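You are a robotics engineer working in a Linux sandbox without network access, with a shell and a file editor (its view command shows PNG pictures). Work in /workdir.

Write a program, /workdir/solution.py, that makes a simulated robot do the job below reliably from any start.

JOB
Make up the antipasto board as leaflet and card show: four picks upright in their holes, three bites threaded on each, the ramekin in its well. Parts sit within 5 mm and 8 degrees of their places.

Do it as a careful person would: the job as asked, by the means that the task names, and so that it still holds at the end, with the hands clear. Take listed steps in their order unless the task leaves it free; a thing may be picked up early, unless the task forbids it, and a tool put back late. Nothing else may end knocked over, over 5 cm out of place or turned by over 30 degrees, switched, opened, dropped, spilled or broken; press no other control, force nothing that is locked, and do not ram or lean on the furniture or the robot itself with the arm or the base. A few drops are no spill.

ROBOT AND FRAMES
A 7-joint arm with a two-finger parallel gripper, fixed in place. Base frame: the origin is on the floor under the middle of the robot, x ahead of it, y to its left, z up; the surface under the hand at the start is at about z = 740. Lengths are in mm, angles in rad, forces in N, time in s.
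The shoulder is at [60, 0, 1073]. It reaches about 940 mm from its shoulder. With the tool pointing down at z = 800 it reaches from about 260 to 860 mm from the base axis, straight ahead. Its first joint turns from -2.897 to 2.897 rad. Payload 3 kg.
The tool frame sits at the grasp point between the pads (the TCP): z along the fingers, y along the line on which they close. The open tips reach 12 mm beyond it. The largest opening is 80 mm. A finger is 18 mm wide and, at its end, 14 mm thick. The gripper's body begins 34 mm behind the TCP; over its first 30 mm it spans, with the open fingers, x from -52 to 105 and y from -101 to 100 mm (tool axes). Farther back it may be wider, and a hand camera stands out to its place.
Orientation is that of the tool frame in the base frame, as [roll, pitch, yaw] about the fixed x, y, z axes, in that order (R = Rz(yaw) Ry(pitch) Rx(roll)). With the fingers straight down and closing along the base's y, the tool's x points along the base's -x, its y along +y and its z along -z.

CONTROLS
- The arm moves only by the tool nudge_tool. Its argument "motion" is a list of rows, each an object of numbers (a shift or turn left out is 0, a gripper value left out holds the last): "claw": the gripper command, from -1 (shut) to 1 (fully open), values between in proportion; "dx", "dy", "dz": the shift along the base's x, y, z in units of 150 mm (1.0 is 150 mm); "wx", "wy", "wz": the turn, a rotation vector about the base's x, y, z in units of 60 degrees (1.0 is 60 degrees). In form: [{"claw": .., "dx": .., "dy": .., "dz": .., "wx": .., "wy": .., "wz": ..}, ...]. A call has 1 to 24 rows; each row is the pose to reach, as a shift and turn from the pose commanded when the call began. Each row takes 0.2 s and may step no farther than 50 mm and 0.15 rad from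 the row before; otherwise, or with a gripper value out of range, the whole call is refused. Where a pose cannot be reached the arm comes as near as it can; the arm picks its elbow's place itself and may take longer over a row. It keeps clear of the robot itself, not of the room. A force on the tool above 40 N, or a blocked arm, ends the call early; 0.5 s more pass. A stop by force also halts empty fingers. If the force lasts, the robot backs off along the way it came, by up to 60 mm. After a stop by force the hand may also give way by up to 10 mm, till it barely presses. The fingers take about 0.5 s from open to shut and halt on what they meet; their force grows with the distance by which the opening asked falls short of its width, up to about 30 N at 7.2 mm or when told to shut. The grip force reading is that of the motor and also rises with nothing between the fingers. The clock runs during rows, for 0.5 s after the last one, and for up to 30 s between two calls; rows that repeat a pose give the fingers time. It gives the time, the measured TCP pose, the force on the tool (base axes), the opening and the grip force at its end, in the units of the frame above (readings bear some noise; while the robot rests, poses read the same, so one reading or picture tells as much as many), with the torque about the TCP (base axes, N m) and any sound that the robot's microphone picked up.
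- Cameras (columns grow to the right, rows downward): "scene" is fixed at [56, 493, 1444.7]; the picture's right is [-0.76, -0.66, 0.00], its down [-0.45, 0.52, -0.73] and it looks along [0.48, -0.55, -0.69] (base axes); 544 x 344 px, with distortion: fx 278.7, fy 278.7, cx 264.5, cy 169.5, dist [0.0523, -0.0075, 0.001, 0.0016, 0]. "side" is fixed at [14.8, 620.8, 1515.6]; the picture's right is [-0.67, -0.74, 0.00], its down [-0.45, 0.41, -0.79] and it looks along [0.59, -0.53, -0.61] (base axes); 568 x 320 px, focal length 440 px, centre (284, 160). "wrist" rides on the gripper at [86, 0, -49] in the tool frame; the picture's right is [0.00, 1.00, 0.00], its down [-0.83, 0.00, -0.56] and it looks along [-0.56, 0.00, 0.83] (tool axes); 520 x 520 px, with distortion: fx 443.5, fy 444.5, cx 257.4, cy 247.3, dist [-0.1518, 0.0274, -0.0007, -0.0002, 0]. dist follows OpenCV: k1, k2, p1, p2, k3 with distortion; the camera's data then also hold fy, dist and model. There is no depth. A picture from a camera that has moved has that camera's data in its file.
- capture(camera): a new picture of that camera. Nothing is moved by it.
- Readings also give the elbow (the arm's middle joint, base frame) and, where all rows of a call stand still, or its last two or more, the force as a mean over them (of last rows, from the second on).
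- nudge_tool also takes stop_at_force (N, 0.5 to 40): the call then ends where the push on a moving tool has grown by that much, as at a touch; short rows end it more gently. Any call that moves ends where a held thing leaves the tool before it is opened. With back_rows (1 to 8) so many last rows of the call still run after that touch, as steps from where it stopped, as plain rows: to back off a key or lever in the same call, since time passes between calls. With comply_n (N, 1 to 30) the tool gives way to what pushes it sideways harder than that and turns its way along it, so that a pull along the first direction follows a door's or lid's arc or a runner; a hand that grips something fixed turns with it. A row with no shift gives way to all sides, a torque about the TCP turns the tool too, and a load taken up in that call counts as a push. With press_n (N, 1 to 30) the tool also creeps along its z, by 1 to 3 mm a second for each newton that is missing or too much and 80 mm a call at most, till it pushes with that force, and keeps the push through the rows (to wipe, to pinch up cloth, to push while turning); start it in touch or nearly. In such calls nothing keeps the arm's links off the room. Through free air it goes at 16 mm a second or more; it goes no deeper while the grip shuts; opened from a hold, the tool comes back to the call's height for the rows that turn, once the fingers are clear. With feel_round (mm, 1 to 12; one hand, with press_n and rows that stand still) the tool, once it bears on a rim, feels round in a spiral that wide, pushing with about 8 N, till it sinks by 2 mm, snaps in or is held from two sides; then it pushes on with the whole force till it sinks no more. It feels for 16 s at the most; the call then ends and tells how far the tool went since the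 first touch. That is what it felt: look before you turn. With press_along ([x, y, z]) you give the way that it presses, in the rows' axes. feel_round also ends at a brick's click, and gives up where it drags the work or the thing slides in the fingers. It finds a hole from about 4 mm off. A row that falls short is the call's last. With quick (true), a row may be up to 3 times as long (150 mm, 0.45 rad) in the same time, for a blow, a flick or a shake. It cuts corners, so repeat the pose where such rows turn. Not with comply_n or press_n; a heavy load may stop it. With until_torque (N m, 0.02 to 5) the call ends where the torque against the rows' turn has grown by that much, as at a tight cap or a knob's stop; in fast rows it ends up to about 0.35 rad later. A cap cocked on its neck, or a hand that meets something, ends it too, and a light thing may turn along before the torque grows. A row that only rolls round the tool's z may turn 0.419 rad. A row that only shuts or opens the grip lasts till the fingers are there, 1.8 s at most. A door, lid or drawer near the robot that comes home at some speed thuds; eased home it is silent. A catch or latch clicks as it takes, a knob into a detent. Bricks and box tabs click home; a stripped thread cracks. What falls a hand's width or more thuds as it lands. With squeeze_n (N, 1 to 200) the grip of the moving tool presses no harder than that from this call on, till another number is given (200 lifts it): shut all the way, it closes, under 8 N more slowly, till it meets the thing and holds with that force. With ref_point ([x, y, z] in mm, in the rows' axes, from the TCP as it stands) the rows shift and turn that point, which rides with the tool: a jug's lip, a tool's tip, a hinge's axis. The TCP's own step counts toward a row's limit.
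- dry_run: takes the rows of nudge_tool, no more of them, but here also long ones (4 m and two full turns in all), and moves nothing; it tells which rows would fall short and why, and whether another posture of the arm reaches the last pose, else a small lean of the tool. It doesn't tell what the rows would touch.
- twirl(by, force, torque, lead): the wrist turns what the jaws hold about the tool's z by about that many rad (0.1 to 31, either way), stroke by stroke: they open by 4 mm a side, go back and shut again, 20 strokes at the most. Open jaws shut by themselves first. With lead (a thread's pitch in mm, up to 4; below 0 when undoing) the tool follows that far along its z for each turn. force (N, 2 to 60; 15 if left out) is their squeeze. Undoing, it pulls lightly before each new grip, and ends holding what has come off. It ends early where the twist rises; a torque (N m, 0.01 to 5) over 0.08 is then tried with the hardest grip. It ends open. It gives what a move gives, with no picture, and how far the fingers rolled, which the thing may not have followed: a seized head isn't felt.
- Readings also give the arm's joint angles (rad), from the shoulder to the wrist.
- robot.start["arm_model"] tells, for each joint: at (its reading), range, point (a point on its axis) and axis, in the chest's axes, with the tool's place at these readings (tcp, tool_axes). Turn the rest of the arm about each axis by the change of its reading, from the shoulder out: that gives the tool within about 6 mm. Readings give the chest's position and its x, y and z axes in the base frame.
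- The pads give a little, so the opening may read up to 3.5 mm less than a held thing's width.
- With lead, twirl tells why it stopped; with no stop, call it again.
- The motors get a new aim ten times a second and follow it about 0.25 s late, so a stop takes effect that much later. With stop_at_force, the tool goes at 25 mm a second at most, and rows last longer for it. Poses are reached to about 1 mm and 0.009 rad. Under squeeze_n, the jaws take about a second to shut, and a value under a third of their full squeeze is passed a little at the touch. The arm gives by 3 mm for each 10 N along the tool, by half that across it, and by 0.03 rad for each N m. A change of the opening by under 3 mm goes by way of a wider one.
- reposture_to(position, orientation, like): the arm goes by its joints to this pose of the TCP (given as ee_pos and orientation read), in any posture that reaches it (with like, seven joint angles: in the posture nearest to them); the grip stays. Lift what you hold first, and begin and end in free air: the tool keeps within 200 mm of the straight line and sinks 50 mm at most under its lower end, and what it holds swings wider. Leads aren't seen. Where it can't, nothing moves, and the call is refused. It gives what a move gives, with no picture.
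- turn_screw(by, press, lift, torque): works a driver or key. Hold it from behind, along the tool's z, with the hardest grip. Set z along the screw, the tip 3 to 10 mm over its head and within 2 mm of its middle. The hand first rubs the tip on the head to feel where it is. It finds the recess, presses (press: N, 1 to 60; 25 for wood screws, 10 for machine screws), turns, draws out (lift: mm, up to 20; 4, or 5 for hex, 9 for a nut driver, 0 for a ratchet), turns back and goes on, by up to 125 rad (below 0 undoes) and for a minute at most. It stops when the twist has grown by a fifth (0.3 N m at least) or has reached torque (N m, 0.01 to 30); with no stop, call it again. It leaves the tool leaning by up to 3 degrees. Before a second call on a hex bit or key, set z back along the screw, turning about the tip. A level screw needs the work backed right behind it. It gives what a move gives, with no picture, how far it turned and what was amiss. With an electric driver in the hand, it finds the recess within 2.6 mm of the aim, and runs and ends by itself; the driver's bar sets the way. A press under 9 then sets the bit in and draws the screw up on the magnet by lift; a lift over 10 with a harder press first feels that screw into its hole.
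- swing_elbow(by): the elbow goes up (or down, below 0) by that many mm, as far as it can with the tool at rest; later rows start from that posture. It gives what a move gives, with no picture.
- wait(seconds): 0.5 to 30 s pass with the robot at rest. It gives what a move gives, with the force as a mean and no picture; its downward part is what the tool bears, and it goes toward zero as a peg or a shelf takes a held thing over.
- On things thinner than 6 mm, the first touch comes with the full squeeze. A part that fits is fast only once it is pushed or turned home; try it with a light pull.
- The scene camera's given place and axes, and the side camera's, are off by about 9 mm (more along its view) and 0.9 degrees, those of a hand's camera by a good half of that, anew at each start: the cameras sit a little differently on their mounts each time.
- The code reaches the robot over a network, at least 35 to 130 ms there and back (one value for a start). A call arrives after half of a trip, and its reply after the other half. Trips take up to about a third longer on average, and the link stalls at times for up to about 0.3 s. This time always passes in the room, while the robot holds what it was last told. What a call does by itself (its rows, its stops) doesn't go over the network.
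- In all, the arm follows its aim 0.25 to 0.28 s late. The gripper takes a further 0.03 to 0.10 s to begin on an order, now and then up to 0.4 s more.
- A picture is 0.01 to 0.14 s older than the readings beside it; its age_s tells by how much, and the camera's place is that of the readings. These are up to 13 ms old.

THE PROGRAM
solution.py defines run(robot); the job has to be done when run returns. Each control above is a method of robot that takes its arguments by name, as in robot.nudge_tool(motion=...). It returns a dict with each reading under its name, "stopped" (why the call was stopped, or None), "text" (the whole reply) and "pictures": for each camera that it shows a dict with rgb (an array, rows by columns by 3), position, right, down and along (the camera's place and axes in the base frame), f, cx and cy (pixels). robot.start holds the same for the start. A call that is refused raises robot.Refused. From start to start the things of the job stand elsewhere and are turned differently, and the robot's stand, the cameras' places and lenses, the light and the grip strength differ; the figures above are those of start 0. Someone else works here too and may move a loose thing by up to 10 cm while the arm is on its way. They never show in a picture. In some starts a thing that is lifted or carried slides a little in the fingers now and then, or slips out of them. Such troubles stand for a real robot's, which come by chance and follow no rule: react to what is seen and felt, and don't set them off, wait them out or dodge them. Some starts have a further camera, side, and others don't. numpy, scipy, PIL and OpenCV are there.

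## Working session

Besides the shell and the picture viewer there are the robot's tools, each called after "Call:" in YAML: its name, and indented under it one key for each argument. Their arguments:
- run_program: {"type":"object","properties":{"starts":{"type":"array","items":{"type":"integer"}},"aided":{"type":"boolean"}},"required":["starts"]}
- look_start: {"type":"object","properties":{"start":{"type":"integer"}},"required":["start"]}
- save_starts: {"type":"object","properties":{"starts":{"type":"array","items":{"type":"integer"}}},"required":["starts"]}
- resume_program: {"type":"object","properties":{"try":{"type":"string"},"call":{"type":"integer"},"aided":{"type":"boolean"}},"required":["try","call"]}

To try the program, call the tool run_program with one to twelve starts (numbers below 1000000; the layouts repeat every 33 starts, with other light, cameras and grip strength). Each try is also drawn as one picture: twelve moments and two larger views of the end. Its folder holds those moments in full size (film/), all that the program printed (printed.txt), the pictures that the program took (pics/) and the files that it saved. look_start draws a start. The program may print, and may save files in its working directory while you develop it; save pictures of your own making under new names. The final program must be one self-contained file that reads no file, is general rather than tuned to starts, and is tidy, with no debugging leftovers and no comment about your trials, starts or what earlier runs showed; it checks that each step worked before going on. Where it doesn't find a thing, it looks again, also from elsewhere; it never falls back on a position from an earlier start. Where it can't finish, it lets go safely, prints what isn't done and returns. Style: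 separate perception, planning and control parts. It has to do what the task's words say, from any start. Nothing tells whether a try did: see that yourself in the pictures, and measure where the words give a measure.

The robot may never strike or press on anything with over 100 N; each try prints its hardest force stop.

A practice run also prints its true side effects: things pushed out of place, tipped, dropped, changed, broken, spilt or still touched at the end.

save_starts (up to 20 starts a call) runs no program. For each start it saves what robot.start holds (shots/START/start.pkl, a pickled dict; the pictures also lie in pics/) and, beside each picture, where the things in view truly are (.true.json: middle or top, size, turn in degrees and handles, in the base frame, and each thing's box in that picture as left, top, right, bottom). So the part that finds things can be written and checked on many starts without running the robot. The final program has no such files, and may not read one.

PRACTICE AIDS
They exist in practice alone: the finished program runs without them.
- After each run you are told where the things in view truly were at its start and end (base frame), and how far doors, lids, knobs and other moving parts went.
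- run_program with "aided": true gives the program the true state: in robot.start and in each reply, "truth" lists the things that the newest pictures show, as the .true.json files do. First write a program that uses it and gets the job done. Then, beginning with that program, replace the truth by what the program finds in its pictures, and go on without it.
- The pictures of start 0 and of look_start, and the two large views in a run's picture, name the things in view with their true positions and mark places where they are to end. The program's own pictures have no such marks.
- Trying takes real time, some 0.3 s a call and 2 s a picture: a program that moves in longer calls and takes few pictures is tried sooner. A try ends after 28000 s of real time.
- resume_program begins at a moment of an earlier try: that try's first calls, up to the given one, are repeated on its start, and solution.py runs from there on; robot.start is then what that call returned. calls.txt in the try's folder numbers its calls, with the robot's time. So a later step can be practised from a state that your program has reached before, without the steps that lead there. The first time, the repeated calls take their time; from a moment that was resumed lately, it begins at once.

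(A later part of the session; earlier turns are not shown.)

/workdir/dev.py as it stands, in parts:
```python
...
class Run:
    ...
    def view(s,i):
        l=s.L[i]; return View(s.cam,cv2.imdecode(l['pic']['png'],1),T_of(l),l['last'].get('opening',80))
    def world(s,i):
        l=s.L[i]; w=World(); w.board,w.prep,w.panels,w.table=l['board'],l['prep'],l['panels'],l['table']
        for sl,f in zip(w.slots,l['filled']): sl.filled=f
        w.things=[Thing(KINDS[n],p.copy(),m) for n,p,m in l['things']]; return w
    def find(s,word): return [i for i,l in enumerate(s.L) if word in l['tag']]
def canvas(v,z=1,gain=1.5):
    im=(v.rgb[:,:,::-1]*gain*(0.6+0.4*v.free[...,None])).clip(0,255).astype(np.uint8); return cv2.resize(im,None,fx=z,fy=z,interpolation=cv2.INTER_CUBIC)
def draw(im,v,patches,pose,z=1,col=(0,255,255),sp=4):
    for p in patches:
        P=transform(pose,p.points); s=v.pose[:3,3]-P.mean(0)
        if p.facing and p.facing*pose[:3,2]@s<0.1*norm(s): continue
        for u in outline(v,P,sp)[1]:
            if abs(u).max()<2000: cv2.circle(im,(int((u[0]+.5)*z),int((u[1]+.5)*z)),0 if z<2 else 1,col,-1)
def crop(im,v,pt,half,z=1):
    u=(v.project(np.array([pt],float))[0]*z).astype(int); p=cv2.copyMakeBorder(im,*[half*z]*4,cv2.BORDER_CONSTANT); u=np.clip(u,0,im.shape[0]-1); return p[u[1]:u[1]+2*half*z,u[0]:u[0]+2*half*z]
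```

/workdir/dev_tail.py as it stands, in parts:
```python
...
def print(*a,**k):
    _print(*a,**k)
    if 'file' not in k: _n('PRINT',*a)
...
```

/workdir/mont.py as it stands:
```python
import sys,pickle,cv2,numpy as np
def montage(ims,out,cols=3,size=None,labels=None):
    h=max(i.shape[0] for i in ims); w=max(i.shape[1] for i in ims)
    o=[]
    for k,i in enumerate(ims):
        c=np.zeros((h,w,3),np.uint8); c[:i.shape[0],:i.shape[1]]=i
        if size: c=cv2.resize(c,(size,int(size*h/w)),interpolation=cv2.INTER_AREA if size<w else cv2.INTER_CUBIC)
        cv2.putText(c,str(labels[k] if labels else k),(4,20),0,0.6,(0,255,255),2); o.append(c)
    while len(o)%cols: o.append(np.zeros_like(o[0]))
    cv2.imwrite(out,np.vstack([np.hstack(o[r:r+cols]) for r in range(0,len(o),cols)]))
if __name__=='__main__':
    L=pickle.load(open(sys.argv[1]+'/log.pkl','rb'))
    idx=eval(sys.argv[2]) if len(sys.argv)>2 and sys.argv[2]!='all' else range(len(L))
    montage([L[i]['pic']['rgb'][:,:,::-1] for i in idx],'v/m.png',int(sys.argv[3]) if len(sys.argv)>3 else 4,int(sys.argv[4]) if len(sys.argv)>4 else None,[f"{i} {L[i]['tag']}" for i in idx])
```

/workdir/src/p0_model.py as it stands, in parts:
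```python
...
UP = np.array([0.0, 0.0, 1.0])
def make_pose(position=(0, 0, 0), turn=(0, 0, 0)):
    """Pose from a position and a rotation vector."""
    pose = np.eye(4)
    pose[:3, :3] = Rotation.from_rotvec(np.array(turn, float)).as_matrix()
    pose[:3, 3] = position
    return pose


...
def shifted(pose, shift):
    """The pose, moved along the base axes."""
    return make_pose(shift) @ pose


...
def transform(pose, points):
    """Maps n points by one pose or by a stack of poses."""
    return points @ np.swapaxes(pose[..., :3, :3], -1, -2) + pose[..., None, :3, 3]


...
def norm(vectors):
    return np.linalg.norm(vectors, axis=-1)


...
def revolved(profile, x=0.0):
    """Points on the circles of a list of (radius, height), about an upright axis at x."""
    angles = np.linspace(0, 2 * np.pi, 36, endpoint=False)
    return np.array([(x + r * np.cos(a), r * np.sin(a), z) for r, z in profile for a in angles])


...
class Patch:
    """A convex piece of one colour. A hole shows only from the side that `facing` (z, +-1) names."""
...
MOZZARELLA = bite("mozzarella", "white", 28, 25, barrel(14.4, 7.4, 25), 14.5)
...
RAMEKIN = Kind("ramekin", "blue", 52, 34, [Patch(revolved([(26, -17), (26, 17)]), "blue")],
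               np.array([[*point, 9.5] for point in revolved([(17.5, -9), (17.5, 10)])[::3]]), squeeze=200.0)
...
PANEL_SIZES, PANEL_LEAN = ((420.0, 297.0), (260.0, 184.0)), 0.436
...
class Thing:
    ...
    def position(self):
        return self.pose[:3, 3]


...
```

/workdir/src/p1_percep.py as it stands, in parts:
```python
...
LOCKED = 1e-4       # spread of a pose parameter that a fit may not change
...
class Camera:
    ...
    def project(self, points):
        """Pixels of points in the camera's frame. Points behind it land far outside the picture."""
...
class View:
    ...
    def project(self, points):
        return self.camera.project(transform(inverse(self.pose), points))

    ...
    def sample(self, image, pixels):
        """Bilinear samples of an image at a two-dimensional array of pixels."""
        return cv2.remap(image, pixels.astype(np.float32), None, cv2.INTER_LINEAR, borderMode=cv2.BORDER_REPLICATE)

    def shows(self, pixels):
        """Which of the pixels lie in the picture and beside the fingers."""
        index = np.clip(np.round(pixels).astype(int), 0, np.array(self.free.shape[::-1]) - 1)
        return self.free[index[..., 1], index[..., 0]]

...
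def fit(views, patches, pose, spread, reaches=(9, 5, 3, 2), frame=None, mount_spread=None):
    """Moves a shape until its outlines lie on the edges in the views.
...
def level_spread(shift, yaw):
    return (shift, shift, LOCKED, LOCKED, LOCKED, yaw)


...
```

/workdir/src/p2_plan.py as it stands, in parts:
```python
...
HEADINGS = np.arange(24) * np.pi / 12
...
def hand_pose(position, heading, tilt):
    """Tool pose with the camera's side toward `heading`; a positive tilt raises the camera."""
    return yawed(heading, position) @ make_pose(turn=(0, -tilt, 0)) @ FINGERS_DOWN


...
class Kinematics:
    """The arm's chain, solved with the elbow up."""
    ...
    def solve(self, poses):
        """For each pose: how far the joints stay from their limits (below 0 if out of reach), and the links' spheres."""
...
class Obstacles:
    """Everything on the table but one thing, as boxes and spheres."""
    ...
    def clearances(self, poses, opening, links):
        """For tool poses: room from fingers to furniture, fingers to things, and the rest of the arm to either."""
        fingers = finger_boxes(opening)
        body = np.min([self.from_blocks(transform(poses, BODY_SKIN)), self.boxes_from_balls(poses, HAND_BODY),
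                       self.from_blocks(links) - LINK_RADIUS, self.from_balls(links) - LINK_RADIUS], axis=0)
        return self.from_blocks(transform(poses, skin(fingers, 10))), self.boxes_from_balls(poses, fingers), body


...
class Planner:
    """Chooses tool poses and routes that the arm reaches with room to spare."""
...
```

```bash
cd /workdir && cat src/p3_control.py src/p4_job.py
```

```text
# ======================================================================================
# Control: moving the arm and the fingers
# ======================================================================================

class Setback(Exception):
    """A step did not work out. The job may try it again."""


class Arm:
    """Turns tool poses into calls of the robot and keeps track of the pose that it was told."""

    ROWS, SHIFT_UNIT, TURN_UNIT, FULL_OPENING = 24, 150.0, np.pi / 3, 80.0

    def __init__(self, robot):
        self.robot, self.reading = robot, robot.start
        self.aim, self.checks = self.pose, 0
        self.asked_opening = min(self.opening, self.FULL_OPENING)

    @property
    def pose(self):
        return make_pose(self.reading["ee_pos"], Rotation.from_euler("xyz", self.reading["orientation"]).as_rotvec())

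    @property
    def opening(self):
        return float(self.reading["opening"])

    def call(self, control, **arguments):
        try:
            self.reading = control(**arguments)
        except self.robot.Refused as refusal:
            raise Setback(f"the robot refused a call ({refusal})") from refusal

    def row(self, pose):
        shift, turn = (pose - self.aim)[:3, 3] / self.SHIFT_UNIT, turn_between(self.aim, pose) / self.TURN_UNIT
        values = (2 * self.asked_opening / self.FULL_OPENING - 1, *shift, *turn)
        return dict(zip(("claw", "dx", "dy", "dz", "wx", "wy", "wz"), map(float, values)))

    def follow(self, poses, **options):
        """Runs through the poses, one row each. Tells whether it got to the end."""
        while poses:
            far = np.flatnonzero(norm(turn_between(self.aim, np.array(poses))) > 2.6)
            count = min([self.ROWS, len(poses), *far[:1]])
            self.call(self.robot.nudge_tool, motion=[self.row(pose) for pose in poses[:count]], **options)
            if self.reading["stopped"]:
                return False
            self.aim, poses = poses[count - 1], poses[count:]
        return True

    def correct_aim(self):
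        """Each arrival scatters a little; their mean tells where the arm is really being held."""
        shift, turn = (self.pose - self.aim)[:3, 3], turn_between(self.aim, self.pose)
        self.checks = 0 if norm(shift) > 4 or norm(turn) > 0.04 else self.checks + 1
        share = max(1 / (self.checks + 1), 0.15)
        self.aim = make_pose(self.aim[:3, 3] + share * shift, share * turn) @ make_pose(turn=turn_between(np.eye(4), self.aim))

    def forget_aim(self):
        self.aim, self.checks = self.pose, 0

    def move(self, corners, step=42.0, turn=0.135):
        """Goes through free air by way of the corners."""
        poses = [pose for a, b in zip([self.aim] + corners, corners) for pose in leg(a, b, step, turn)]
        if not self.follow(poses + poses[-1:]):
            self.forget_aim()
            raise Setback(f"the arm was stopped on its way ({self.reading['stopped']})")
        self.correct_aim()
        if norm((self.pose - corners[-1])[:3, 3]) > 10:
            raise Setback("the arm fell short of its pose")

    def rise(self, height, step=20.0):
        self.move([shifted(self.aim, height * UP)], step)

    def lower(self, z, force, step):
        """Goes straight down to a height or until a touch. Gives the height that is left."""
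        heights = np.linspace(0, z - self.aim[2, 3], int(abs(z - self.aim[2, 3]) / step) + 2)[1:]
        if not self.follow([shifted(self.aim, height * UP) for height in heights], stop_at_force=force):
            self.aim[2, 3] = self.pose[2, 3]
        return self.pose[2, 3] - z

    def set_fingers(self, opening, **options):
        self.asked_opening = float(np.clip(opening, 0, self.FULL_OPENING))
        self.follow([self.aim.copy()] * 2, **options)

    def straighten_elbow(self):
        """Swings the elbow back up, where the planner expects it, if it has drifted aside."""
        joints = self.reading["joint angles"]
        if abs(np.sin(joints[2]) * np.sin(joints[1])) > 0.12:
            self.call(self.robot.swing_elbow, by=150)
            self.forget_aim()

    def picture(self):
        return self.robot.capture(camera="wrist")["pictures"]["wrist"]["rgb"]


# ======================================================================================
# The job
# ======================================================================================

class Job:
    """Surveys the table, then fills the leaflet's places step by step and checks each."""

    SETBACKS_PER_STEP = 10

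    def __init__(self, robot):
        self.arm, self.world = Arm(robot), World()
        self.camera = Camera(robot.start["pictures"]["wrist"], self.arm.pose)
        self.planner = Planner(Kinematics(robot.start), self.camera, self.world)
        self.load = None        # kind of the thing in the fingers and its pose in the tool frame
        self.grasp = None       # how it was taken
        self.bearings = []      # directions in which the table lies
        self.searches = 0

    def run(self):
        self.survey()
        for step in self.world.steps:
            self.fill(step)

    # ---- moving and looking

    @property
    def twist(self):
        return polar(self.arm.aim)[3]

    def go(self, goal):
        corners = self.planner.route(self.arm.aim, goal, max(self.arm.opening, self.arm.asked_opening), self.load)
        if corners is None:
            raise Setback("found no free route")
        self.arm.move(corners, *((30.0, 0.11) if self.load else ()))

    def view(self):
        return View(self.camera, self.arm.picture(), self.arm.pose, self.arm.opening)

    def look_at(self, target, distance, unlike=(), twist=None, tilt=0.0):
        twist = np.clip(self.twist, -1.2, 0.8) if twist is None else twist
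        lowest = TABLE_Z + 160 + self.load[1][2, 3] + self.load[0].height / 2 if self.load else 0.0
        pose = self.planner.view(target, distance, twist, max(self.arm.opening, self.arm.asked_opening), unlike, tilt, lowest)
        if pose is None:
            raise Setback("found no place to look from")
        self.go(pose)
        return self.view()

    def overview(self, bearing, near=False):
        """A view from high up toward one bearing: of the whole table's depth, or of its near part."""
        pose = from_polar((430, bearing, 1090, 0, 0, -0.5, 0) if near else (400, bearing, 1130, 0, 0, -0.05, 0))
        if self.world.board is None:
            self.arm.move([pose])
        else:
            self.go(pose)
        return self.view()

    # ---- getting to know the table

    def sweep(self):
        """Overviews to both sides for as long as the table goes on."""
        first = float(np.clip(polar(self.arm.aim)[1], -0.9, 1.2))
        views = {first: self.overview(first)}
        for side in (-1, 1) if first < 0.2 else (1, -1):
            bearing = first
            while abs(bearing + 0.48 * side - 0.2) < 1.75:
                ahead = [(*(SHOULDER + r * np.array([np.cos(bearing + side * a), np.sin(bearing + side * a)])), TABLE_Z)
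                         for r in np.arange(480, 720, 15) for a in (0.3, 0.34, 0.38)]
                if not table_goes_on(views[bearing], np.array(ahead)):
                    break
                bearing += 0.48 * side
                views[bearing] = self.overview(bearing)
        self.bearings = sorted(views)
        return list(views.values())

    def survey(self):
        """Finds the furniture, calibrates the camera on the board and lists the loose things."""
        world = self.world
        self.arm.asked_opening = Arm.FULL_OPENING
        views = self.sweep()
        board = find_board(views)
        if board is None:
            views += [self.overview(bearing + 0.24, near=True) for bearing in self.bearings[:-1]]
            board = find_board(views)
        if board is None:
            raise Setback("the board is nowhere to be seen")
        world.board, world.table = board, find_table(views)
        self.map_table(views)
        self.calibrate()
        self.map_table(views)

    def map_table(self, views):
        world = self.world
        world.panels, world.prep = find_panels(views, world.board), find_slab(views, PREP_BODY, PREP_SIZE)
        world.things = []
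        for view in views:
            update_things(world, view)

    def calibrate(self):
        """Views the board from four sides and fits the camera's mount to them."""
        views = []
        for twist, distance, along in ((0.0, 290, 0), (1.3, 210, -50), (-1.2, 210, 50), (-2.5, 250, 0)):
            target = transform(self.world.board, np.array([[along, 0, 0]]))[0]
            views.append(self.look_at(target, distance, views, twist))
        result = calibrate(views, self.world.board)
        if result.share < 0.4:
            raise Setback("the board's holes do not fit their model")
        self.world.board, self.camera.slack = result.pose, 1.5

    def search(self):
        """Looks over the whole table again, each time from other places."""
        self.searches += 1
        offset, near = (0.0, 0.24, -0.12, 0.12)[self.searches // 2 % 4], self.searches % 2 == 1
        for bearing in sorted(self.bearings, reverse=polar(self.arm.aim)[1] > np.mean(self.bearings)):
            update_things(self.world, self.overview(np.clip(bearing + offset, self.bearings[0], self.bearings[-1]), near))

    def relocate_board(self):
        """Finds the board again after it has been moved."""
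        world = self.world
        bearing = polar(world.board @ FINGERS_DOWN)[1]
        self.rise_clear(1000)
        views = [self.overview(bearing + offset) for offset in (-0.2, 0.2)]
        pose = find_slab(views, BOARD_BODY, BOARD_SIZE)
        if pose is None:
            raise Setback("the board is nowhere to be seen")
        world.board = pose if pose[:3, 0] @ world.board[:3, 0] > 0 else pose @ yawed(np.pi)
        for twist in (0.6, -0.6):
            views.append(self.look_at(world.board[:3, 3], 300, views[2:], twist))
        world.board = fit(views[2:], board_patches(world), world.board, level_spread(5, 0.03), (10, 5, 3, 2)).pose

    # ---- one step of the leaflet

    def fill(self, step):
        """Fills the places of one step, trying again after each setback."""
        for _ in range(len(step) + self.SETBACKS_PER_STEP):
            slot = None
            try:
                self.free_hand()
                slot, thing = self.next_part(step)
                self.pick_up(thing, slot)
                self.put_in(slot)
            except Setback as setback:
                print(f"{slot.label if slot else 'next part'}: {setback}")
                self.arm.forget_aim()
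            if all(slot.filled for slot in step):
                return
        raise Setback("too many setbacks in one step")

    def next_part(self, step):
        """An empty place of the step and a loose thing for it, from a new search if need be."""
        for looks_left in (3, 2, 1, 0):
            choices = [(slot, thing) for slot in step if not slot.filled for thing in self.world.things if thing.kind is slot.kind]
            slot, thing = min(choices, default=(None, None), key=lambda choice: (choice[1].failures, choice[1].missed))
            if thing and (thing.failures < 3 or looks_left < 3):
                thing.failures += 1
                return slot, thing
            if looks_left:
                self.search()
        raise Setback("cannot find it on the table")

    # ---- taking a thing

    def examine(self, thing):
        """Looks at a thing from two sides. Gives it, or the one of its kind that is now nearest, with the views."""
        views = []
        for _ in range(5):
            middle = transform(thing.pose, thing.kind.patches[0].points).mean(axis=0) + (25 * UP if thing.kind is PICK else 0)
            view = self.look_at(middle, 300 if thing.missed else 185 if thing.kind in BITES else 230, views)
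            was_missed = thing.missed
            update_things(self.world, view)
            seen = [t for t in self.world.things if t.kind is thing.kind and not t.missed and norm(t.position - thing.position) < 160]
            if seen and (thing.missed or was_missed):
                thing, views = min(seen, key=lambda t: norm(t.position - thing.position)), []
            elif thing.missed > 1:
                break
            else:
                views.append(view)
                if len(views) > 1 and not thing.missed:
                    return thing, views[-2:]
        raise Setback(f"the {thing.kind.name} is not where it was")

    def pick_up(self, thing, slot):
        """Measures a thing, takes it with a grasp that suits its place, and lifts it."""
        arm, kind = self.arm, thing.kind
        arm.asked_opening = jaw_opening(kind)
        thing, views = self.examine(thing)
        arm.straighten_elbow()
        result = measure(views, thing)
        if result.share < 0.35:
            raise Setback(f"could not make out how the {kind.name} lies")
        thing.pose = result.pose
        grasp = self.planner.grasp(thing, slot, self.twist) or self.planner.grasp(thing, None, self.twist)
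        if grasp is None:
            raise Setback(f"found no grasp for the {kind.name}")
        self.reach_round(kind, grasp)
        arm.set_fingers(0, squeeze_n=kind.squeeze)
        if not self.holds(kind):
            raise Setback(f"the fingers shut to {arm.opening:.1f} mm, which is not a {kind.name}")
        self.world.things.remove(thing)
        if kind is PICK:
            self.world.sockets.append(thing.position)
        self.load, self.grasp = (kind, grasp.held), grasp
        self.check_load(self.view(), (0.6, 0.2, 0.004))
        arm.rise(45, 12.0)

    def reach_round(self, kind, grasp):
        """Lowers the open fingers round a thing, after a last look that it is still there."""
        arm = self.arm
        self.go(shifted(grasp.tool, 50 * UP))
        check = fit([self.view()], standing_patches(kind), grasp.thing, level_spread(2, LOCKED), (10, 5, 3, 2), make_pose(grasp.thing[:3, 3]))
        shift = (check.pose - grasp.thing)[:3, 3]
        if check.share < 0.25 or norm(shift) > 4:
            raise Setback(f"the {kind.name} has moved")
        grasp.tool, grasp.thing = shifted(grasp.tool, shift / 2), shifted(grasp.thing, shift / 2)
        arm.move([shifted(grasp.tool, 36 * UP)])
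        if arm.lower(grasp.tool[2, 3], 4.0, 4.0) > 3.0:
            raise Setback(f"the fingers met something beside the {kind.name}")
        grasp.tool = arm.pose

    def holds(self, kind):
        return max(1.0, 0.95 * kind.width - 4) < self.arm.opening < kind.width + 2

    def check_load(self, view, spread):
        """Makes sure that the thing is still held and measures how it sits in the fingers."""
        kind, held = self.load
        if not self.holds(kind):
            raise Setback(f"the {kind.name} slipped out of the fingers")
        result = measure_held(view, kind, held, spread)
        if result.share > 0.3:
            self.load = (kind, inverse(view.tool) @ result.pose)

    # ---- putting a thing in its place

    def put_in(self, slot):
        """Carries the held thing over its place, works it in, lets go and checks it."""
        arm, kind = self.arm, slot.kind
        goal, view = self.hover(slot)
        if kind in BITES:
            self.thread(slot, goal, view)
        else:
            self.insert(kind, goal)
        arm.set_fingers(jaw_opening(kind))
        self.load, slot.filled = None, True
        arm.rise(self.world.board[2, 3] + PICK_TIP + 45 - arm.aim[2, 3])
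        place = self.world.board @ slot.pose
        if not sits_in_place(self.view(), kind, place) and not sits_in_place(self.look_at(place[:3, 3], 230, tilt=-0.2), kind, place):
            slot.filled = False
            raise Setback("it did not end in its place")

    def tool_for(self, goal, height=0.0):
        """Tool pose that holds the load at a height over a goal."""
        return shifted(goal, height * UP) @ inverse(self.load[1])

    def over_the_tips(self, goal):
        """How far above its goal the load is well over the picks."""
        return self.world.board[2, 3] + PICK_TIP + 26 - (goal[2, 3] - self.load[0].height / 2)

    def hover(self, slot):
        """Brings the load over its place and looks at it and the board. Gives its goal and that view."""
        for _ in range(3):
            seat = self.planner.placing(slot, self.load[1])
            if seat is None:
                raise Setback(f"cannot reach the place with the {slot.kind.name} held like this")
            goal = seat @ self.load[1]
            self.go(self.tool_for(goal, self.over_the_tips(goal)))
            view = self.view()
            self.check_load(view, (0.3, 2.5, 0.008))
            if board_is_still_there(view, self.world):
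                return goal, view
            self.relocate_board()
        raise Setback("the board is not where it seems to be")

    def insert(self, kind, goal):
        """Lowers a pick or the ramekin into its hole, trying round about where it meets the rim."""
        arm = self.arm
        depth = self.world.board[2, 3] - (goal[2, 3] - kind.height / 2)
        for offset in [0, 0, 0, *search_ring(0.9), *search_ring(1.8)]:
            aim = shifted(goal, offset)
            arm.move([self.tool_for(aim, depth + 6)], 25.0)
            seat = self.tool_for(aim)[2, 3]
            left = arm.lower(seat - 2, 4.0, 1.5) - 2
            if 2 < left < depth - 0.7:
                left = arm.lower(seat - 2, 9.0, 1.5) - 2
            if not self.holds(kind):
                raise Setback(f"the {kind.name} slipped out of the fingers")
            if left < depth - 10:
                return
            if left > depth - 0.7:      # it stands on the board, which tells how far it hangs down
                self.load = (kind, inverse(arm.aim) @ shifted(arm.aim @ self.load[1], (depth - left) * UP))
            arm.rise(6)
            self.check_load(self.view(), (0.3, 0.5, 0.01))
        raise Setback(f"the {kind.name} would not go in")

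    def thread(self, slot, goal, view):
        """Lowers a bite gently over the tip of its pick, and measures both anew where it meets the tip."""
        arm, kind, views = self.arm, slot.kind, [view]
        mouth = self.world.board[2, 3] + PICK_TIP - (goal[2, 3] - kind.height / 2)
        for offset in [0, 0, *search_ring(2.0)[:4]]:
            aim = shifted(goal, measure_tip(views, self.world.board, slot) + offset)
            arm.move([self.tool_for(aim, mouth + 5)], 25.0)
            seat = self.tool_for(aim)[2, 3]
            if arm.lower(seat + mouth - 9, 2.5, 1.0) < 1.5 and arm.lower(seat, 4.0, 2.5) < mouth - kind.height + 2:
                if not self.holds(kind):
                    raise Setback(f"the {kind.name} slipped out of the fingers")
                return
            arm.rise(self.tool_for(goal, self.over_the_tips(goal))[2, 3] - arm.aim[2, 3], 10.0)
            over = arm.aim.copy()
            views = []
            for aside in (40, 0):
                self.go(over @ make_pose((0, aside, 0)))
                views.append(self.view())
            self.check_load(views[-1], (0.5, 2.5, 0.3))
            if norm(turn_between(self.grasp.held, self.load[1])) > 0.2:
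                raise Setback(f"the {kind.name} has turned in the fingers")
        raise Setback(f"the {kind.name} would not go on its pick")

    # ---- getting out of trouble

    def rise_clear(self, z):
        if self.arm.aim[2, 3] < z - 3:
            self.arm.rise(z - self.arm.aim[2, 3])

    def free_hand(self):
        """Leaves the hand empty, open and over everything on the table."""
        arm = self.arm
        if self.load and self.holds(self.load[0]):
            self.set_down()
        elif self.load:
            kind = self.load[0]
            self.world.things.append(Thing(kind, make_pose((*arm.aim[:2, 3], TABLE_Z + kind.height / 2)), missed=1))
        elif arm.asked_opening == 0:
            arm.set_fingers(arm.opening + 13)
        self.load = None
        self.rise_clear(TABLE_Z + 180)

    def set_down(self):
        """Puts the held thing down: a bite on a free spot, anything else where it was taken from."""
        arm, (kind, held) = self.arm, self.load
        self.rise_clear(TABLE_Z + 180 + held[2, 3] + kind.height / 2)
        spot = self.planner.parking(kind, self.grasp) if kind in BITES else None
        spot = self.grasp.thing @ inverse(held) if spot is None else spot
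        self.go(shifted(spot, 30 * UP))
        arm.lower(spot[2, 3] - 1, 3.0, 2.0)
        arm.set_fingers(jaw_opening(kind))
        self.world.things.append(Thing(kind, arm.pose @ held))

    def finish(self):
        """Takes the hand well away from the board and says what is done."""
        for _ in range(3):
            try:
                self.free_hand()
                self.rise_clear(TABLE_Z + 260)
                break
            except Setback as setback:
                print(f"clearing the hand: {setback}")
                self.arm.forget_aim()
        missing = [slot.label for slot in self.world.slots if not slot.filled]
        print("Not done: " + ", ".join(missing) if missing else "The board is made up.")


def run(robot):
    job = Job(robot)
    try:
        job.run()
    except Setback as setback:
        print(f"Giving up: {setback}")
    job.finish()
```

```bash
cd /workdir && cat dev_tail.py dev.py tr.sh vw.py t13.py sh2.py; ls; ls runs | tail -30
```

```text
import pickle as _pk, sys as _sys, traceback as _tb, time as _tm
_run=run; _LOG=[]; _NOTE=open('trace.txt','w')
def _n(*a):
    print(*a,file=_NOTE); _NOTE.flush()
def _tag():
    f=_sys._getframe(2); names=[]; extra={}
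    while f:
        if type(f.f_locals.get('self')).__name__=='Job' and 'searches' in vars(f.f_locals['self']):
            names.append(f.f_code.co_name); job=f.f_locals['self']
            for k in ('slot','thing'):
                o=f.f_locals.get(k)
                if o is not None and k not in extra and hasattr(o,'kind'): extra[k]=(getattr(o,'label',''),o.kind.name,o.pose.copy())
            extra['load']=job.load and (job.load[0].name,job.load[1].copy()); extra['mount']=job.camera.mount.copy(); extra['board']=job.world.board
            extra['filled']=[s.filled for s in job.world.slots]; extra['prep']=job.world.prep; extra['panels']=job.world.panels; extra['table']=job.world.table
            extra['things']=[(t.kind.name,t.pose.copy(),t.missed) for t in job.world.things]
        f=f.f_back
    return '<'.join(n for n in names if n not in ('run','fill','view')),extra
class _Proxy:
    def __init__(s,r): s._r=r; s.start=r.start; s.Refused=r.Refused; s.last=r.start; s.n=0; s.pics=0
    def __getattr__(s,name):
        def call(**kw):
            r=getattr(s._r,name)(**kw); s.n+=1; tag,extra=_tag()
            if name=='capture':
                s.pics+=1; pic=dict(r['pictures'][kw['camera']]); pic['png']=cv2.imencode('.png',pic.pop('rgb'))[1]
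                last={k:v for k,v in s.last.items() if k not in('pictures','truth','text')}
                _LOG.append(dict(tag=tag,n=s.n,cam=kw['camera'],pic=pic,p=np.array(last['ee_pos']),R=Rotation.from_euler('xyz',last['orientation']).as_matrix(),truth=r.get('truth'),last=last,**extra))
                nm=extra.get('load') and extra['load'][0]
                tr=[t for t in r.get('truth') or [] if nm and nm in t['name'] and 'board' not in t['name'] and (nm!='olive' or 'ramekin' not in t['name'])]
                msg=''
                if tr:
                    T=make_pose(last['ee_pos'],Rotation.from_euler('xyz',last['orientation']).as_rotvec()); t=min(tr,key=lambda t:norm(t['centre']-(T@extra['load'][1])[:3,3]))
                    msg='TRUE held %s tilt %s'%(np.round(transform(inverse(T),np.array([t['centre']]))[0],1),t['tilt'])
                _n(s.n,'pic',len(_LOG)-1,tag,msg)
            else:
                s.last=r; k={a:b for a,b in kw.items() if a!='motion'}
                _n(s.n,'t%.0f'%r['time_s'],name[:5],len(kw.get('motion',[])),k or '',tag,r['ee_pos'],'op',r['opening'],'F',r['wrist_force'],'q',np.round(r['joint angles'],1).tolist(),('STOP '+str(r['stopped'])[:70]) if r['stopped'] else '', 'SOUND '+str(r['sound']) if r.get('sound') else '')
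                if s.n==1: _n('keys',list(r.keys()))
                for w in ('thud','click','crack','sound','heard'):
                    if w in r['text']: _n('HEARD',r['text'][max(0,r['text'].index(w)-60):][:160].replace('\n',' ')); break
            return r
        return call
def _wrap(name,show):
    f=globals()[name]
    def g(*a,**k):
        r=f(*a,**k); _n('   ',name,show(r,*a,**k)); return r
    globals()[name]=g
_fs=lambda r:'%s tilt %.0f share %.2f/%d'%(np.round(r.pose[:3,3],1),np.degrees(tilt_of(r.pose)),r.share,r.tried)
_fit=fit
def fit(views,patches,pose,*a,**k):
    r=_fit(views,patches,pose,*a,**k); who=_sys._getframe(1).f_code.co_name
    if who in ('reach_round','board_is_still_there','sits_in_place','measure_tip','relocate_board','measure_spin'): _n('    fit',who,'d',np.round((r.pose-pose)[:3,3],1),_fs(r))
    return r
_wrap('measure',lambda r,v,t,*a:t.kind.name+' '+_fs(r))
_wrap('calibrate',lambda r,v,b:_fs(r)+' mount %s'%np.round(v[0].camera.mount[:3,3],1))
_wrap('measure_held',lambda r,v,k,h,*a:'%s was %s now %s turn %s share %.2f/%d'%(k.name,np.round(h[:3,3],1),np.round((inverse(v.tool)@r.pose)[:3,3],1),np.round(np.degrees(turn_between(h,inverse(v.tool)@r.pose)),1),r.share,r.tried))
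_wrap('colour_share',lambda r,v,k,p:'%s %.2f'%(k.name,r))
_wrap('measure_tip',lambda r,*a:'%s'%np.round(r,1))
_print=print
def print(*a,**k):
    _print(*a,**k)
    if 'file' not in k: _n('PRINT',*a)
def run(robot):
    t0=_tm.time(); p=_Proxy(robot)
    try: _run(p)
    except Exception: print(_tb.format_exc()[-900:])
    finally:
        _n('real %.0f s'%(_tm.time()-t0))
        if 'truth' in robot.start: _LOG.insert(len(_LOG),dict(cam='start',truth=robot.start['truth']))
        _pk.dump(_LOG,open('log.pkl','wb')); _pk.dump({k:v for k,v in robot.start.items()},open('start.pkl','wb'))
import pickle,glob,numpy as np,cv2,time,sys
from mont import montage
exec(''.join(open(f).read() for f in sorted(glob.glob('/workdir/src/p*.py'))))
np.set_printoptions(precision=2,suppress=True,linewidth=200)
KINDS={k.name:k for k in BITES+(PICK,RAMEKIN)}
def T_of(l):
    T=np.eye(4); T[:3,:3]=l['R']; T[:3,3]=l['p']; return T
class Run:
    def __init__(s,run):
        A=pickle.load(open(f'runs/{run}/log.pkl','rb')); s.L=[l for l in A if l['cam']=='wrist']; s.truth0=next((l['truth'] for l in A if l['cam']=='start'),None)
        S=s.S=pickle.load(open(f'runs/{run}/start.pkl','rb')); s.cam=Camera(S['pictures']['wrist'],make_pose(S['ee_pos'],Rotation.from_euler('xyz',S['orientation']).as_rotvec()))
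        s.nominal=s.cam.mount.copy(); s.cam.mount=s.L[-1]['mount'].copy(); s.cam.slack=1.5
    def view(s,i):
        l=s.L[i]; return View(s.cam,cv2.imdecode(l['pic']['png'],1),T_of(l),l['last'].get('opening',80))
    def world(s,i):
        l=s.L[i]; w=World(); w.board,w.prep,w.panels,w.table=l['board'],l['prep'],l['panels'],l['table']
        for sl,f in zip(w.slots,l['filled']): sl.filled=f
        w.things=[Thing(KINDS[n],p.copy(),m) for n,p,m in l['things']]; return w
    def find(s,word): return [i for i,l in enumerate(s.L) if word in l['tag']]
def canvas(v,z=1,gain=1.5):
    im=(v.rgb[:,:,::-1]*gain*(0.6+0.4*v.free[...,None])).clip(0,255).astype(np.uint8); return cv2.resize(im,None,fx=z,fy=z,interpolation=cv2.INTER_CUBIC)
def draw(im,v,patches,pose,z=1,col=(0,255,255),sp=4):
    for p in patches:
        P=transform(pose,p.points); s=v.pose[:3,3]-P.mean(0)
        if p.facing and p.facing*pose[:3,2]@s<0.1*norm(s): continue
        for u in outline(v,P,sp)[1]:
            if abs(u).max()<2000: cv2.circle(im,(int((u[0]+.5)*z),int((u[1]+.5)*z)),0 if z<2 else 1,col,-1)
def crop(im,v,pt,half,z=1):
    u=(v.project(np.array([pt],float))[0]*z).astype(int); p=cv2.copyMakeBorder(im,*[half*z]*4,cv2.BORDER_CONSTANT); u=np.clip(u,0,im.shape[0]-1); return p[u[1]:u[1]+2*half*z,u[0]:u[0]+2*half*z]
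#!/bin/bash
# tr.sh run pattern before after
sed -E 's/ q \[[^]]*\]//; s/nudge //; s/.stop_at_force.: /saf /; s/STOP stopped in row ([0-9]+): the force on the tool changed.*/TOUCH \1/' runs/$1/trace.txt | grep -m${5:-1} -B$3 -A$4 -E "$2" | cut -c1-175
from dev import *
ims=[];lab=[]
for a in sys.argv[3:]:
    run,idx=a.split(':'); r=Run(run)
    for i in eval('['+idx+']'):
        v=r.view(i); im=canvas(v,1,1.4); l=r.L[i]
        for n,p,m in l['things']: draw(im,v,KINDS[n].patches[:1],p,1,(255,0,255),8)
        ims.append(im); lab.append(f"{run.split('t')[-1]}:{i} {l['tag'][:22]}")
montage(ims,'v/m.png',int(sys.argv[1]),int(sys.argv[2]),lab)
from dev import *
# every detection that has no true thing near it, and true things in full view that were not detected
TN={'mozzarella':'mozz','tomato':'tomato','olive':'green olive','salami':'salami','cheese':'cheese','pick':'pick','ramekin':'ramekin'}
import collections
FP=[];FN=[];cnt=collections.Counter()
for a in sys.argv[1:]:
    r=Run(a); last=-9
    for i,l in enumerate(r.L):
        if not any(w in l['tag'] for w in('examine','search','sweep')) or not l['truth']: continue
        w=r.world(max(i,r.find('examine')[0])); w.things=[] if 'sweep' in l['tag'] else w.things; v=r.view(i); seen=spot_things(v,w); tr=l['truth']
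        full=len(tr)>=16
        for t in seen:
            d=[norm(np.array(x['centre'][:2])-t.position[:2]) for x in tr if TN[t.kind.name] in x['name']]
            cnt[t.kind.name,'seen']+=1
            if min(d,default=99)>22 and not(full and t.kind in(OLIVE,CHEESE)) and not (t.kind is PICK and min(d,default=99)<60):
                cnt[t.kind.name,'FP']+=1; FP.append((t.kind.name,crop(canvas(v),v,t.position-(40*UP if t.kind is PICK else 0),45),f'{a[-2:]}:{i}'))
        for x in tr:
            k=[KINDS[n] for n,s in TN.items() if s in x['name']]
            if not k or x['foot_top_z'][0]>(752 if k[0] is not RAMEKIN else 745): continue
            k=k[0]
            if x['tilt']>30 and k is PICK: continue
            if in_full_view(v,k,make_pose(x['centre'])) and min([norm(np.array(x['centre'][:2])-t.position[:2]) for t in seen if t.kind is k],default=99)>22:
                cnt[k.name,'FN']+=1; FN.append((k.name,crop(canvas(v),v,x['centre']-(40*UP if k is PICK else 0*UP),45),f'{a[-2:]}:{i}'))
for k in KINDS: print(k,[cnt[k,s] for s in('seen','FP','FN')],end='; ')
pickle.dump((FP,FN),open('v/fpfn.pkl','wb'))
import pickle,sys,numpy as np
from mont import montage
D=pickle.load(open('v/fpfn.pkl','rb'))[int(sys.argv[1])]; D=[d for d in D if any(k in d[0] for k in sys.argv[2].split(','))]
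n=int(sys.argv[3]); D=[D[i] for i in np.unique(np.linspace(0,len(D)-1,n).astype(int))]
montage([d[1] for d in D],'v/m.png',12,110,[d[2] for d in D])
__pycache__
build.sh
cal14_cam.npy
cal14_ee.npy
camtools.py
col.py
dev.py
dev_tail.py
exp1.py
exp2.py
exp3.py
exp4.py
exp5.py
exp6.py
kin_test.py
lib0.py
mont.py
mos.py
pics
runs
sh.py
sh2.py
shots
solution.py
src
start0
t1.py
t10.py
t11.py
t12.py
t13.py
t14.py
t2.py
t3.py
t4.py
t5.py
t6.py
t7.py
t8.py
t9.py
tr.sh
v
vw.py
008_start11
008_start12
008_start17
008_start2
008_start20
008_start28
008_start30
008_start4
008_start6
008_start7
008_start9
009_start14
010_start0
010_start14
011_start0
011_start1
011_start14
011_start2
012_start0
012_start12
012_start16
012_start20
012_start28
012_start29
012_start3
012_start4
012_start5
012_start6
012_start7
012_start9
```

```bash
cd /workdir && cat > t15.py <<'EOF'
from dev import *
r=Run('012_start28')
for t in r.truth0: print(t['name'],t['centre'],t.get('tilt'),t.get('size'))
i=[k for k in r.find('examine')][-1]
w=r.world(i)
print('panels',[(p[:3,3],np.degrees(np.arctan2(p[1,0],p[0,0])),s) for p,s in w.panels]); print('board',w.board[:3,3]); print('prep',w.prep[:3,3])
print([(t.kind.name,t.position) for t in w.things])
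EOF
python3 t15.py; ./tr.sh 012_start28 "found no grasp" 8 1 1
```

```text
antipasto board [548.0, 101.0, 756.0] 0 [320.0, 119.0, 32.0]
cocktail pick [638.0, 426.0, 812.0] 0 [10.0, 10.0, 125.0]
cocktail pick [621.0, 390.0, 812.0] 0 [10.0, 10.0, 125.0]
cocktail pick [604.0, 354.0, 812.0] 0 [10.0, 10.0, 125.0]
cocktail pick [587.0, 317.0, 812.0] 0 [10.0, 10.0, 125.0]
olive ramekin [680.0, 512.0, 757.0] 0 [52.0, 52.0, 34.0]
mozzarella ball [656.0, -155.0, 762.0] 0 [28.0, 27.0, 25.0]
cherry tomato [713.0, -176.0, 762.0] 0 [26.0, 25.0, 24.0]
green olive [770.0, -264.0, 752.0] 0 [20.0, 19.0, 25.0]
salami chunk [425.0, -99.0, 748.0] 0 [32.0, 30.0, 16.0]
cheese cube [508.0, -121.0, 750.0] 90 [20.0, 20.0, 20.0]
green olive [644.0, -214.0, 762.0] 0 [20.0, 19.0, 25.0]
mozzarella ball [860.0, -92.0, 752.0] 0 [28.0, 27.0, 25.0]
cherry tomato [607.0, -297.0, 762.0] 0 [26.0, 25.0, 24.0]
green olive [538.0, -313.0, 762.0] 0 [20.0, 19.0, 25.0]
salami chunk [683.0, -301.0, 758.0] 0 [32.0, 30.0, 16.0]
panels [(array([785.15, 198.23, 740.  ]), np.float64(-14.115871161948519), (420.0, 297.0)), (array([ 823.87, -271.94,  740.  ]), np.float64(-5.340601283957246), (260.0, 184.0))]
board [548.15 100.33 772.  ]
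prep [ 624.28 -210.46  750.  ]
[('ramekin', array([682.38, 513.13, 757.  ])), ('olive', array([ 644.54, -214.42,  762.5 ])), ('olive', array([ 728.1, -245.1,  752.5])), ('olive', array([ 772.52, -265.49,  752.5 ])), ('cheese', array([ 508.44, -122.05,  750.  ])), ('tomato', array([ 714.48, -176.22,  762.  ])), ('mozzarella', array([859.25, -92.45, 752.94])), ('olive', array([ 539.08, -314.8 ,  762.5 ])), ('cheese', array([ 443.57, -268.33,  750.  ])), ('tomato', array([ 608.37, -298.21,  762.  ])), ('mozzarella', array([ 55.04,  83.26, 752.5 ])), ('mozzarella', array([151.72, 204.26, 752.5 ]))]
134 t286 6  put_in [497.2, 58.6, 923.4] op 45.3 F [-0.3, 0.7, -0.3]  
135 pic 44 put_in 
    colour_share salami 0.86
136 t290 15  go<look_at<examine<pick_up [789.2, -136.6, 886.8] op 41.2 F [0.0, 0.2, 0.4]  
137 pic 45 look_at<examine<pick_up 
138 t295 15  go<look_at<examine<pick_up [740.7, -19.3, 938.8] op 41.2 F [-0.6, 0.5, -0.3]  
139 pic 46 look_at<examine<pick_up 
    measure mozzarella [859.4 -92.7 753.3] tilt 0 share 0.88/107
PRINT mozzarella on pick 3: found no grasp for the mozzarella
140 t300 15  go<look_at<examine<pick_up [669.6, -279.6, 860.7] op 45.4 F [0.8, 0.3, -0.4]  
```

```bash
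cd /workdir && python3 vw.py 2 500 012_start28:45,46 && cat >> t15.py <<'EOF'
w=r.world(46); th=[t for t in w.things if t.kind is MOZZARELLA and t.position[0]>800][0]; th.pose=make_pose((859.4,-92.7,753.3))
K=Kinematics(r.S); P=Planner(K,r.cam,w); ob=Obstacles(w,but=th)
for tilt in (-40,-30,-15,0,15,30,45):
  out=[]
  for h in HEADINGS[::2]:
    T=hand_pose(th.position,h,np.radians(tilt))@make_pose((0,0,-4)); m,l=K.solve(T[None]); m2,_=K.solve(shifted(T,40*UP)[None]); c=ob.clearances(T[None],41,l); c2=ob.clearances(shifted(T,40*UP)[None],41,l+40*UP)
    out.append('%4.1f/%3.0f/%3.0f'%(min(m[0],m2[0]),c[2][0],c2[2][0]))
  print(tilt,' '.join(out))
EOF
python3 t15.py | tail -7
```

```text
-40 -1.0/-30/-31 -1.0/-16/-29 -1.0/-44/-57 -1.0/-94/-77  0.3/-38/-31  0.6/-23/-31  0.4/-30/-31  0.6/-31/-26  0.5/-29/-31 -1.0/-31/-30 -1.0/-54/-31 -1.0/-35/-31
-30 -1.0/-31/-31 -1.0/-21/-30 -1.0/-64/-69 -1.0/-91/-75  0.6/-48/-31  0.6/-20/-31  0.6/-31/-31  0.6/-30/-31  0.5/-30/-31 -1.0/-31/-26 -1.0/-41/-31 -1.0/-31/-28
-15 -1.0/-31/-26 -1.0/-48/-51 -1.0/-68/-67 -0.0/-71/-69  0.5/-55/-51  0.6/-30/-24  0.6/-30/-28  0.5/-31/-31  0.4/-27/-30 -1.0/-29/-12 -1.0/-30/-30 -1.0/-19/-10
0 -1.0/-26/-31 -1.0/-31/-30 -1.0/-16/-16 -1.0/-16/-31 -1.0/-29/-30 -1.0/-16/-16 -1.0/-26/-31 -1.0/-31/-30 -1.0/-16/-16 -1.0/-16/-16 -1.0/-31/-31 -1.0/-16/-16
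15  0.3/-30/-28 -1.0/-31/-31  0.3/-27/-30 -1.0/-19/-28 -1.0/-22/-27 -1.0/-19/ -8 -1.0/-31/-26 -1.0/-48/-51 -1.0/-68/-67 -0.0/-71/-69  0.5/-55/-51  0.6/-30/-24
30  0.1/-31/-31 -1.0/-30/-31  0.5/-30/-31 -1.0/-31/-19 -1.0/-41/-27 -1.0/-31/-28 -1.0/-31/-31 -1.0/-21/-30 -1.0/-64/-69 -1.0/-91/-75  0.6/-48/-31  0.6/-20/-31
45 -1.0/-31/-31 -1.0/-31/-24  0.5/-30/-31 -1.0/-31/-31 -1.0/-62/-31 -1.0/-39/-27 -1.0/-31/-31 -1.0/-13/-26 -1.0/-33/-50 -1.0/-96/-79  0.6/-35/-31  0.6/-24/-30
```

View /workdir/v/m.png

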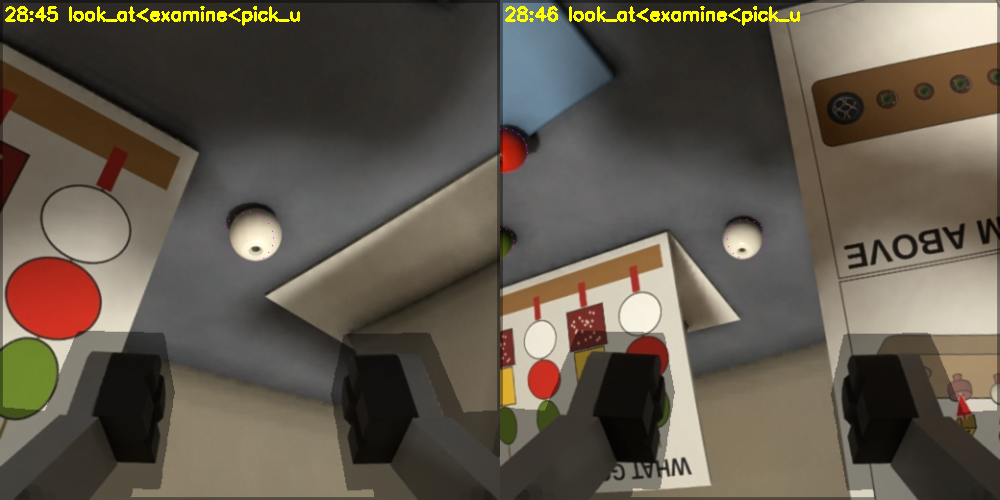

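```bash
cd /workdir && cat > card.py <<'EOF'
from dev import *
ims=[];lab=[]
for a in sys.argv[1:]:
    r=Run(a); l=r.L[-1]; P=[p for p in l['panels'] if p[1][0]<300]
    if not P: print(a,'no card'); continue
    pose,(w,h)=P[0]; s,y=np.meshgrid(np.linspace(1,0,110),np.linspace(w/2,-w/2,156),indexing='ij')
    pts=transform(pose,np.stack([s*h*np.sin(PANEL_LEAN),y,s*h*np.cos(PANEL_LEAN)],-1).reshape(-1,3)).reshape(110,156,3)
    best=None
    for i in r.find('sweep')+r.find('search')+r.find('examine')[:30:2]:
        v=r.view(i); px=v.project(pts); sc=v.shows(px).mean()
        if best is None or sc>best[0]+0.02: best=(sc,v,px)
        if sc>0.99: break
    im=best[1].sample(best[1].rgb,best[2]); im=(im*230/np.percentile(im,90)).clip(0,255).astype(np.uint8)[:,:,::-1]
    ims.append(cv2.copyMakeBorder(im,30,16,0,0,cv2.BORDER_CONSTANT)); lab.append(a.split('t')[-1])
montage(ims,'v/m.png',8,156,lab)
EOF
python3 card.py $(cd runs; ls -d 011_* 012_*)
```

```text
(no output)
```

View /workdir/v/m.png

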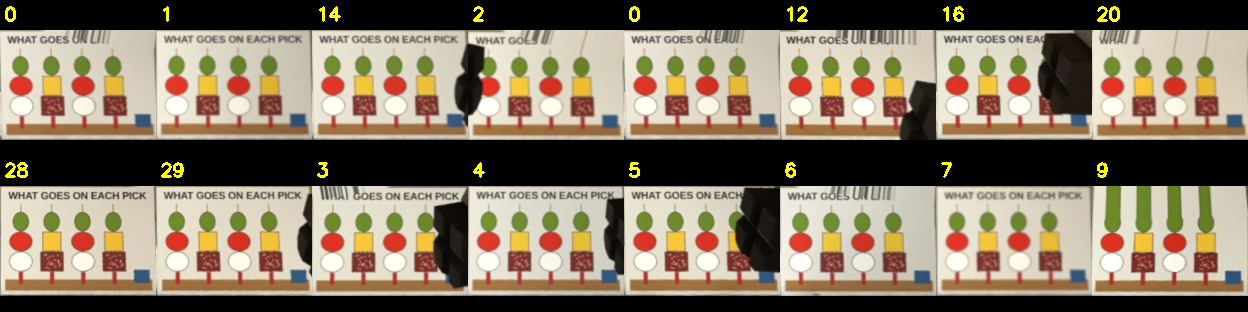

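```bash
cd /workdir && cat > t16.py <<'EOF'
from dev import *
ims=[];lab=[]
for a in ('012_start3','012_start16'):
    r=Run(a); I=[i for i,l in enumerate(r.L) if (l.get('slot') or ('',''))[1]=='ramekin'][:5]
    for i in I:
        l=r.L[i]; t=[t for t in l['truth'] if 'ramekin' in t['name']]
        if not t: continue
        v=r.view(i); im=canvas(v,2,1.6); P=make_pose(t[0]['centre']); draw(im,v,RAMEKIN.patches,P,2,sp=8)
        ims.append(crop(im,v,P[:3,3],130,2)); lab.append(f'{i} {l["tag"][:12]}')
montage(ims,'v/m.png',5,280,lab)
EOF
python3 t16.py
```

```text
(no output)
```

View /workdir/v/m.png

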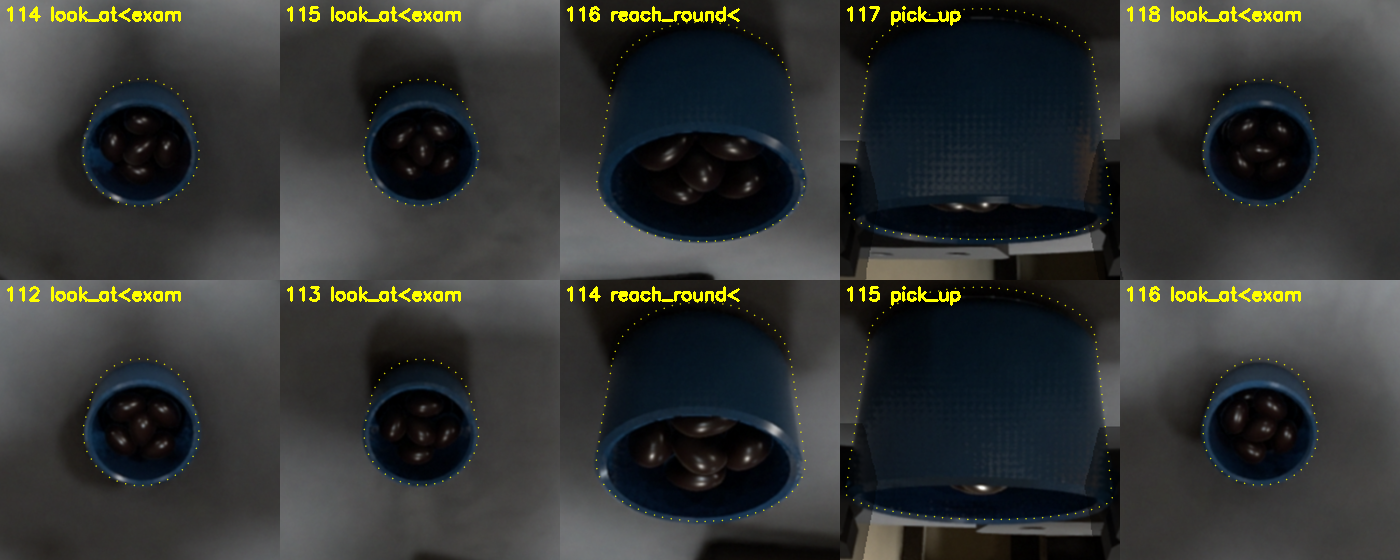

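```bash
cd /workdir && cat > t17.py <<'EOF'
from dev import *
D=[]
for a in ('012_start3','012_start16','012_start0','012_start12','012_start20','011_start1','011_start2','011_start14'):
    r=Run(a); I=[i for i,l in enumerate(r.L) if (l.get('slot') or ('',''))[1]=='ramekin'][:4]
    t=[t for i in I for t in r.L[i]['truth'] if 'ramekin' in t['name']]
    if not t or norm(np.array(t[0]['centre'])-t[-1]['centre'])>2: continue
    D.append(([r.view(i) for i in I],make_pose(t[0]['centre'])))
def ev(prof):
    P=[Patch(revolved(prof),'blue')]; h=0;n=0;ds=[]
    for vs,T in D:
        f=fit(vs,P,T,level_spread(2,LOCKED),(4,2,2)); h+=f.hits;n+=f.tried
        f1=fit(vs[:2],P,T,level_spread(2,LOCKED),(4,2,2)); f2=fit(vs[3:],P,f.pose,(0.6,0.6,0.2,LOCKED,LOCKED,LOCKED),(4,2,2))
        ax=vs[3].tool[:3,0]; ds.append([(f.pose-T)[:3,3]@ax,(f1.pose-T)[:3,3]@ax,(f2.pose-T)[:3,3]@ax])
    return h/n,np.mean(ds,0),np.std(ds,0)
for prof in ([(26,-17),(26,17)],[(24,-17),(26,17)],[(23,-17),(25.5,-13),(26,17)],[(22,-17),(25,-14),(26,17)],[(23,-17),(24.5,-14),(25.7,17)],[(22,-17),(24,-15),(25.8,17)],[(21,-17),(24,-15),(25,-10),(25.6,16.5)]):
    print(prof,*ev(prof))
EOF
python3 t17.py
```

```text
[(26, -17), (26, 17)] 0.5324828097449498 [-0.47 -0.01 -1.64] [0.4  0.45 0.81]
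[(24, -17), (26, 17)] 0.6183855018708125 [-0.18 -0.05 -0.27] [0.41 0.42 0.73]
[(23, -17), (25.5, -13), (26, 17)] 0.6640382151533302 [-0.14 -0.17 -0.11] [0.41 0.44 0.56]
[(22, -17), (25, -14), (26, 17)] 0.6700779155115993 [-0.05 -0.15  0.27] [0.45 0.42 0.61]
[(23, -17), (24.5, -14), (25.7, 17)] 0.6531499288794986 [-0.08 -0.12  0.23] [0.45 0.43 0.7 ]
[(22, -17), (24, -15), (25.8, 17)] 0.6258864986196326 [ 0.05 -0.07  0.55] [0.48 0.44 0.65]
[(21, -17), (24, -15), (25, -10), (25.6, 16.5)] 0.6177983454709767 [-0.12 -0.13  0.41] [0.32 0.42 0.49]
```

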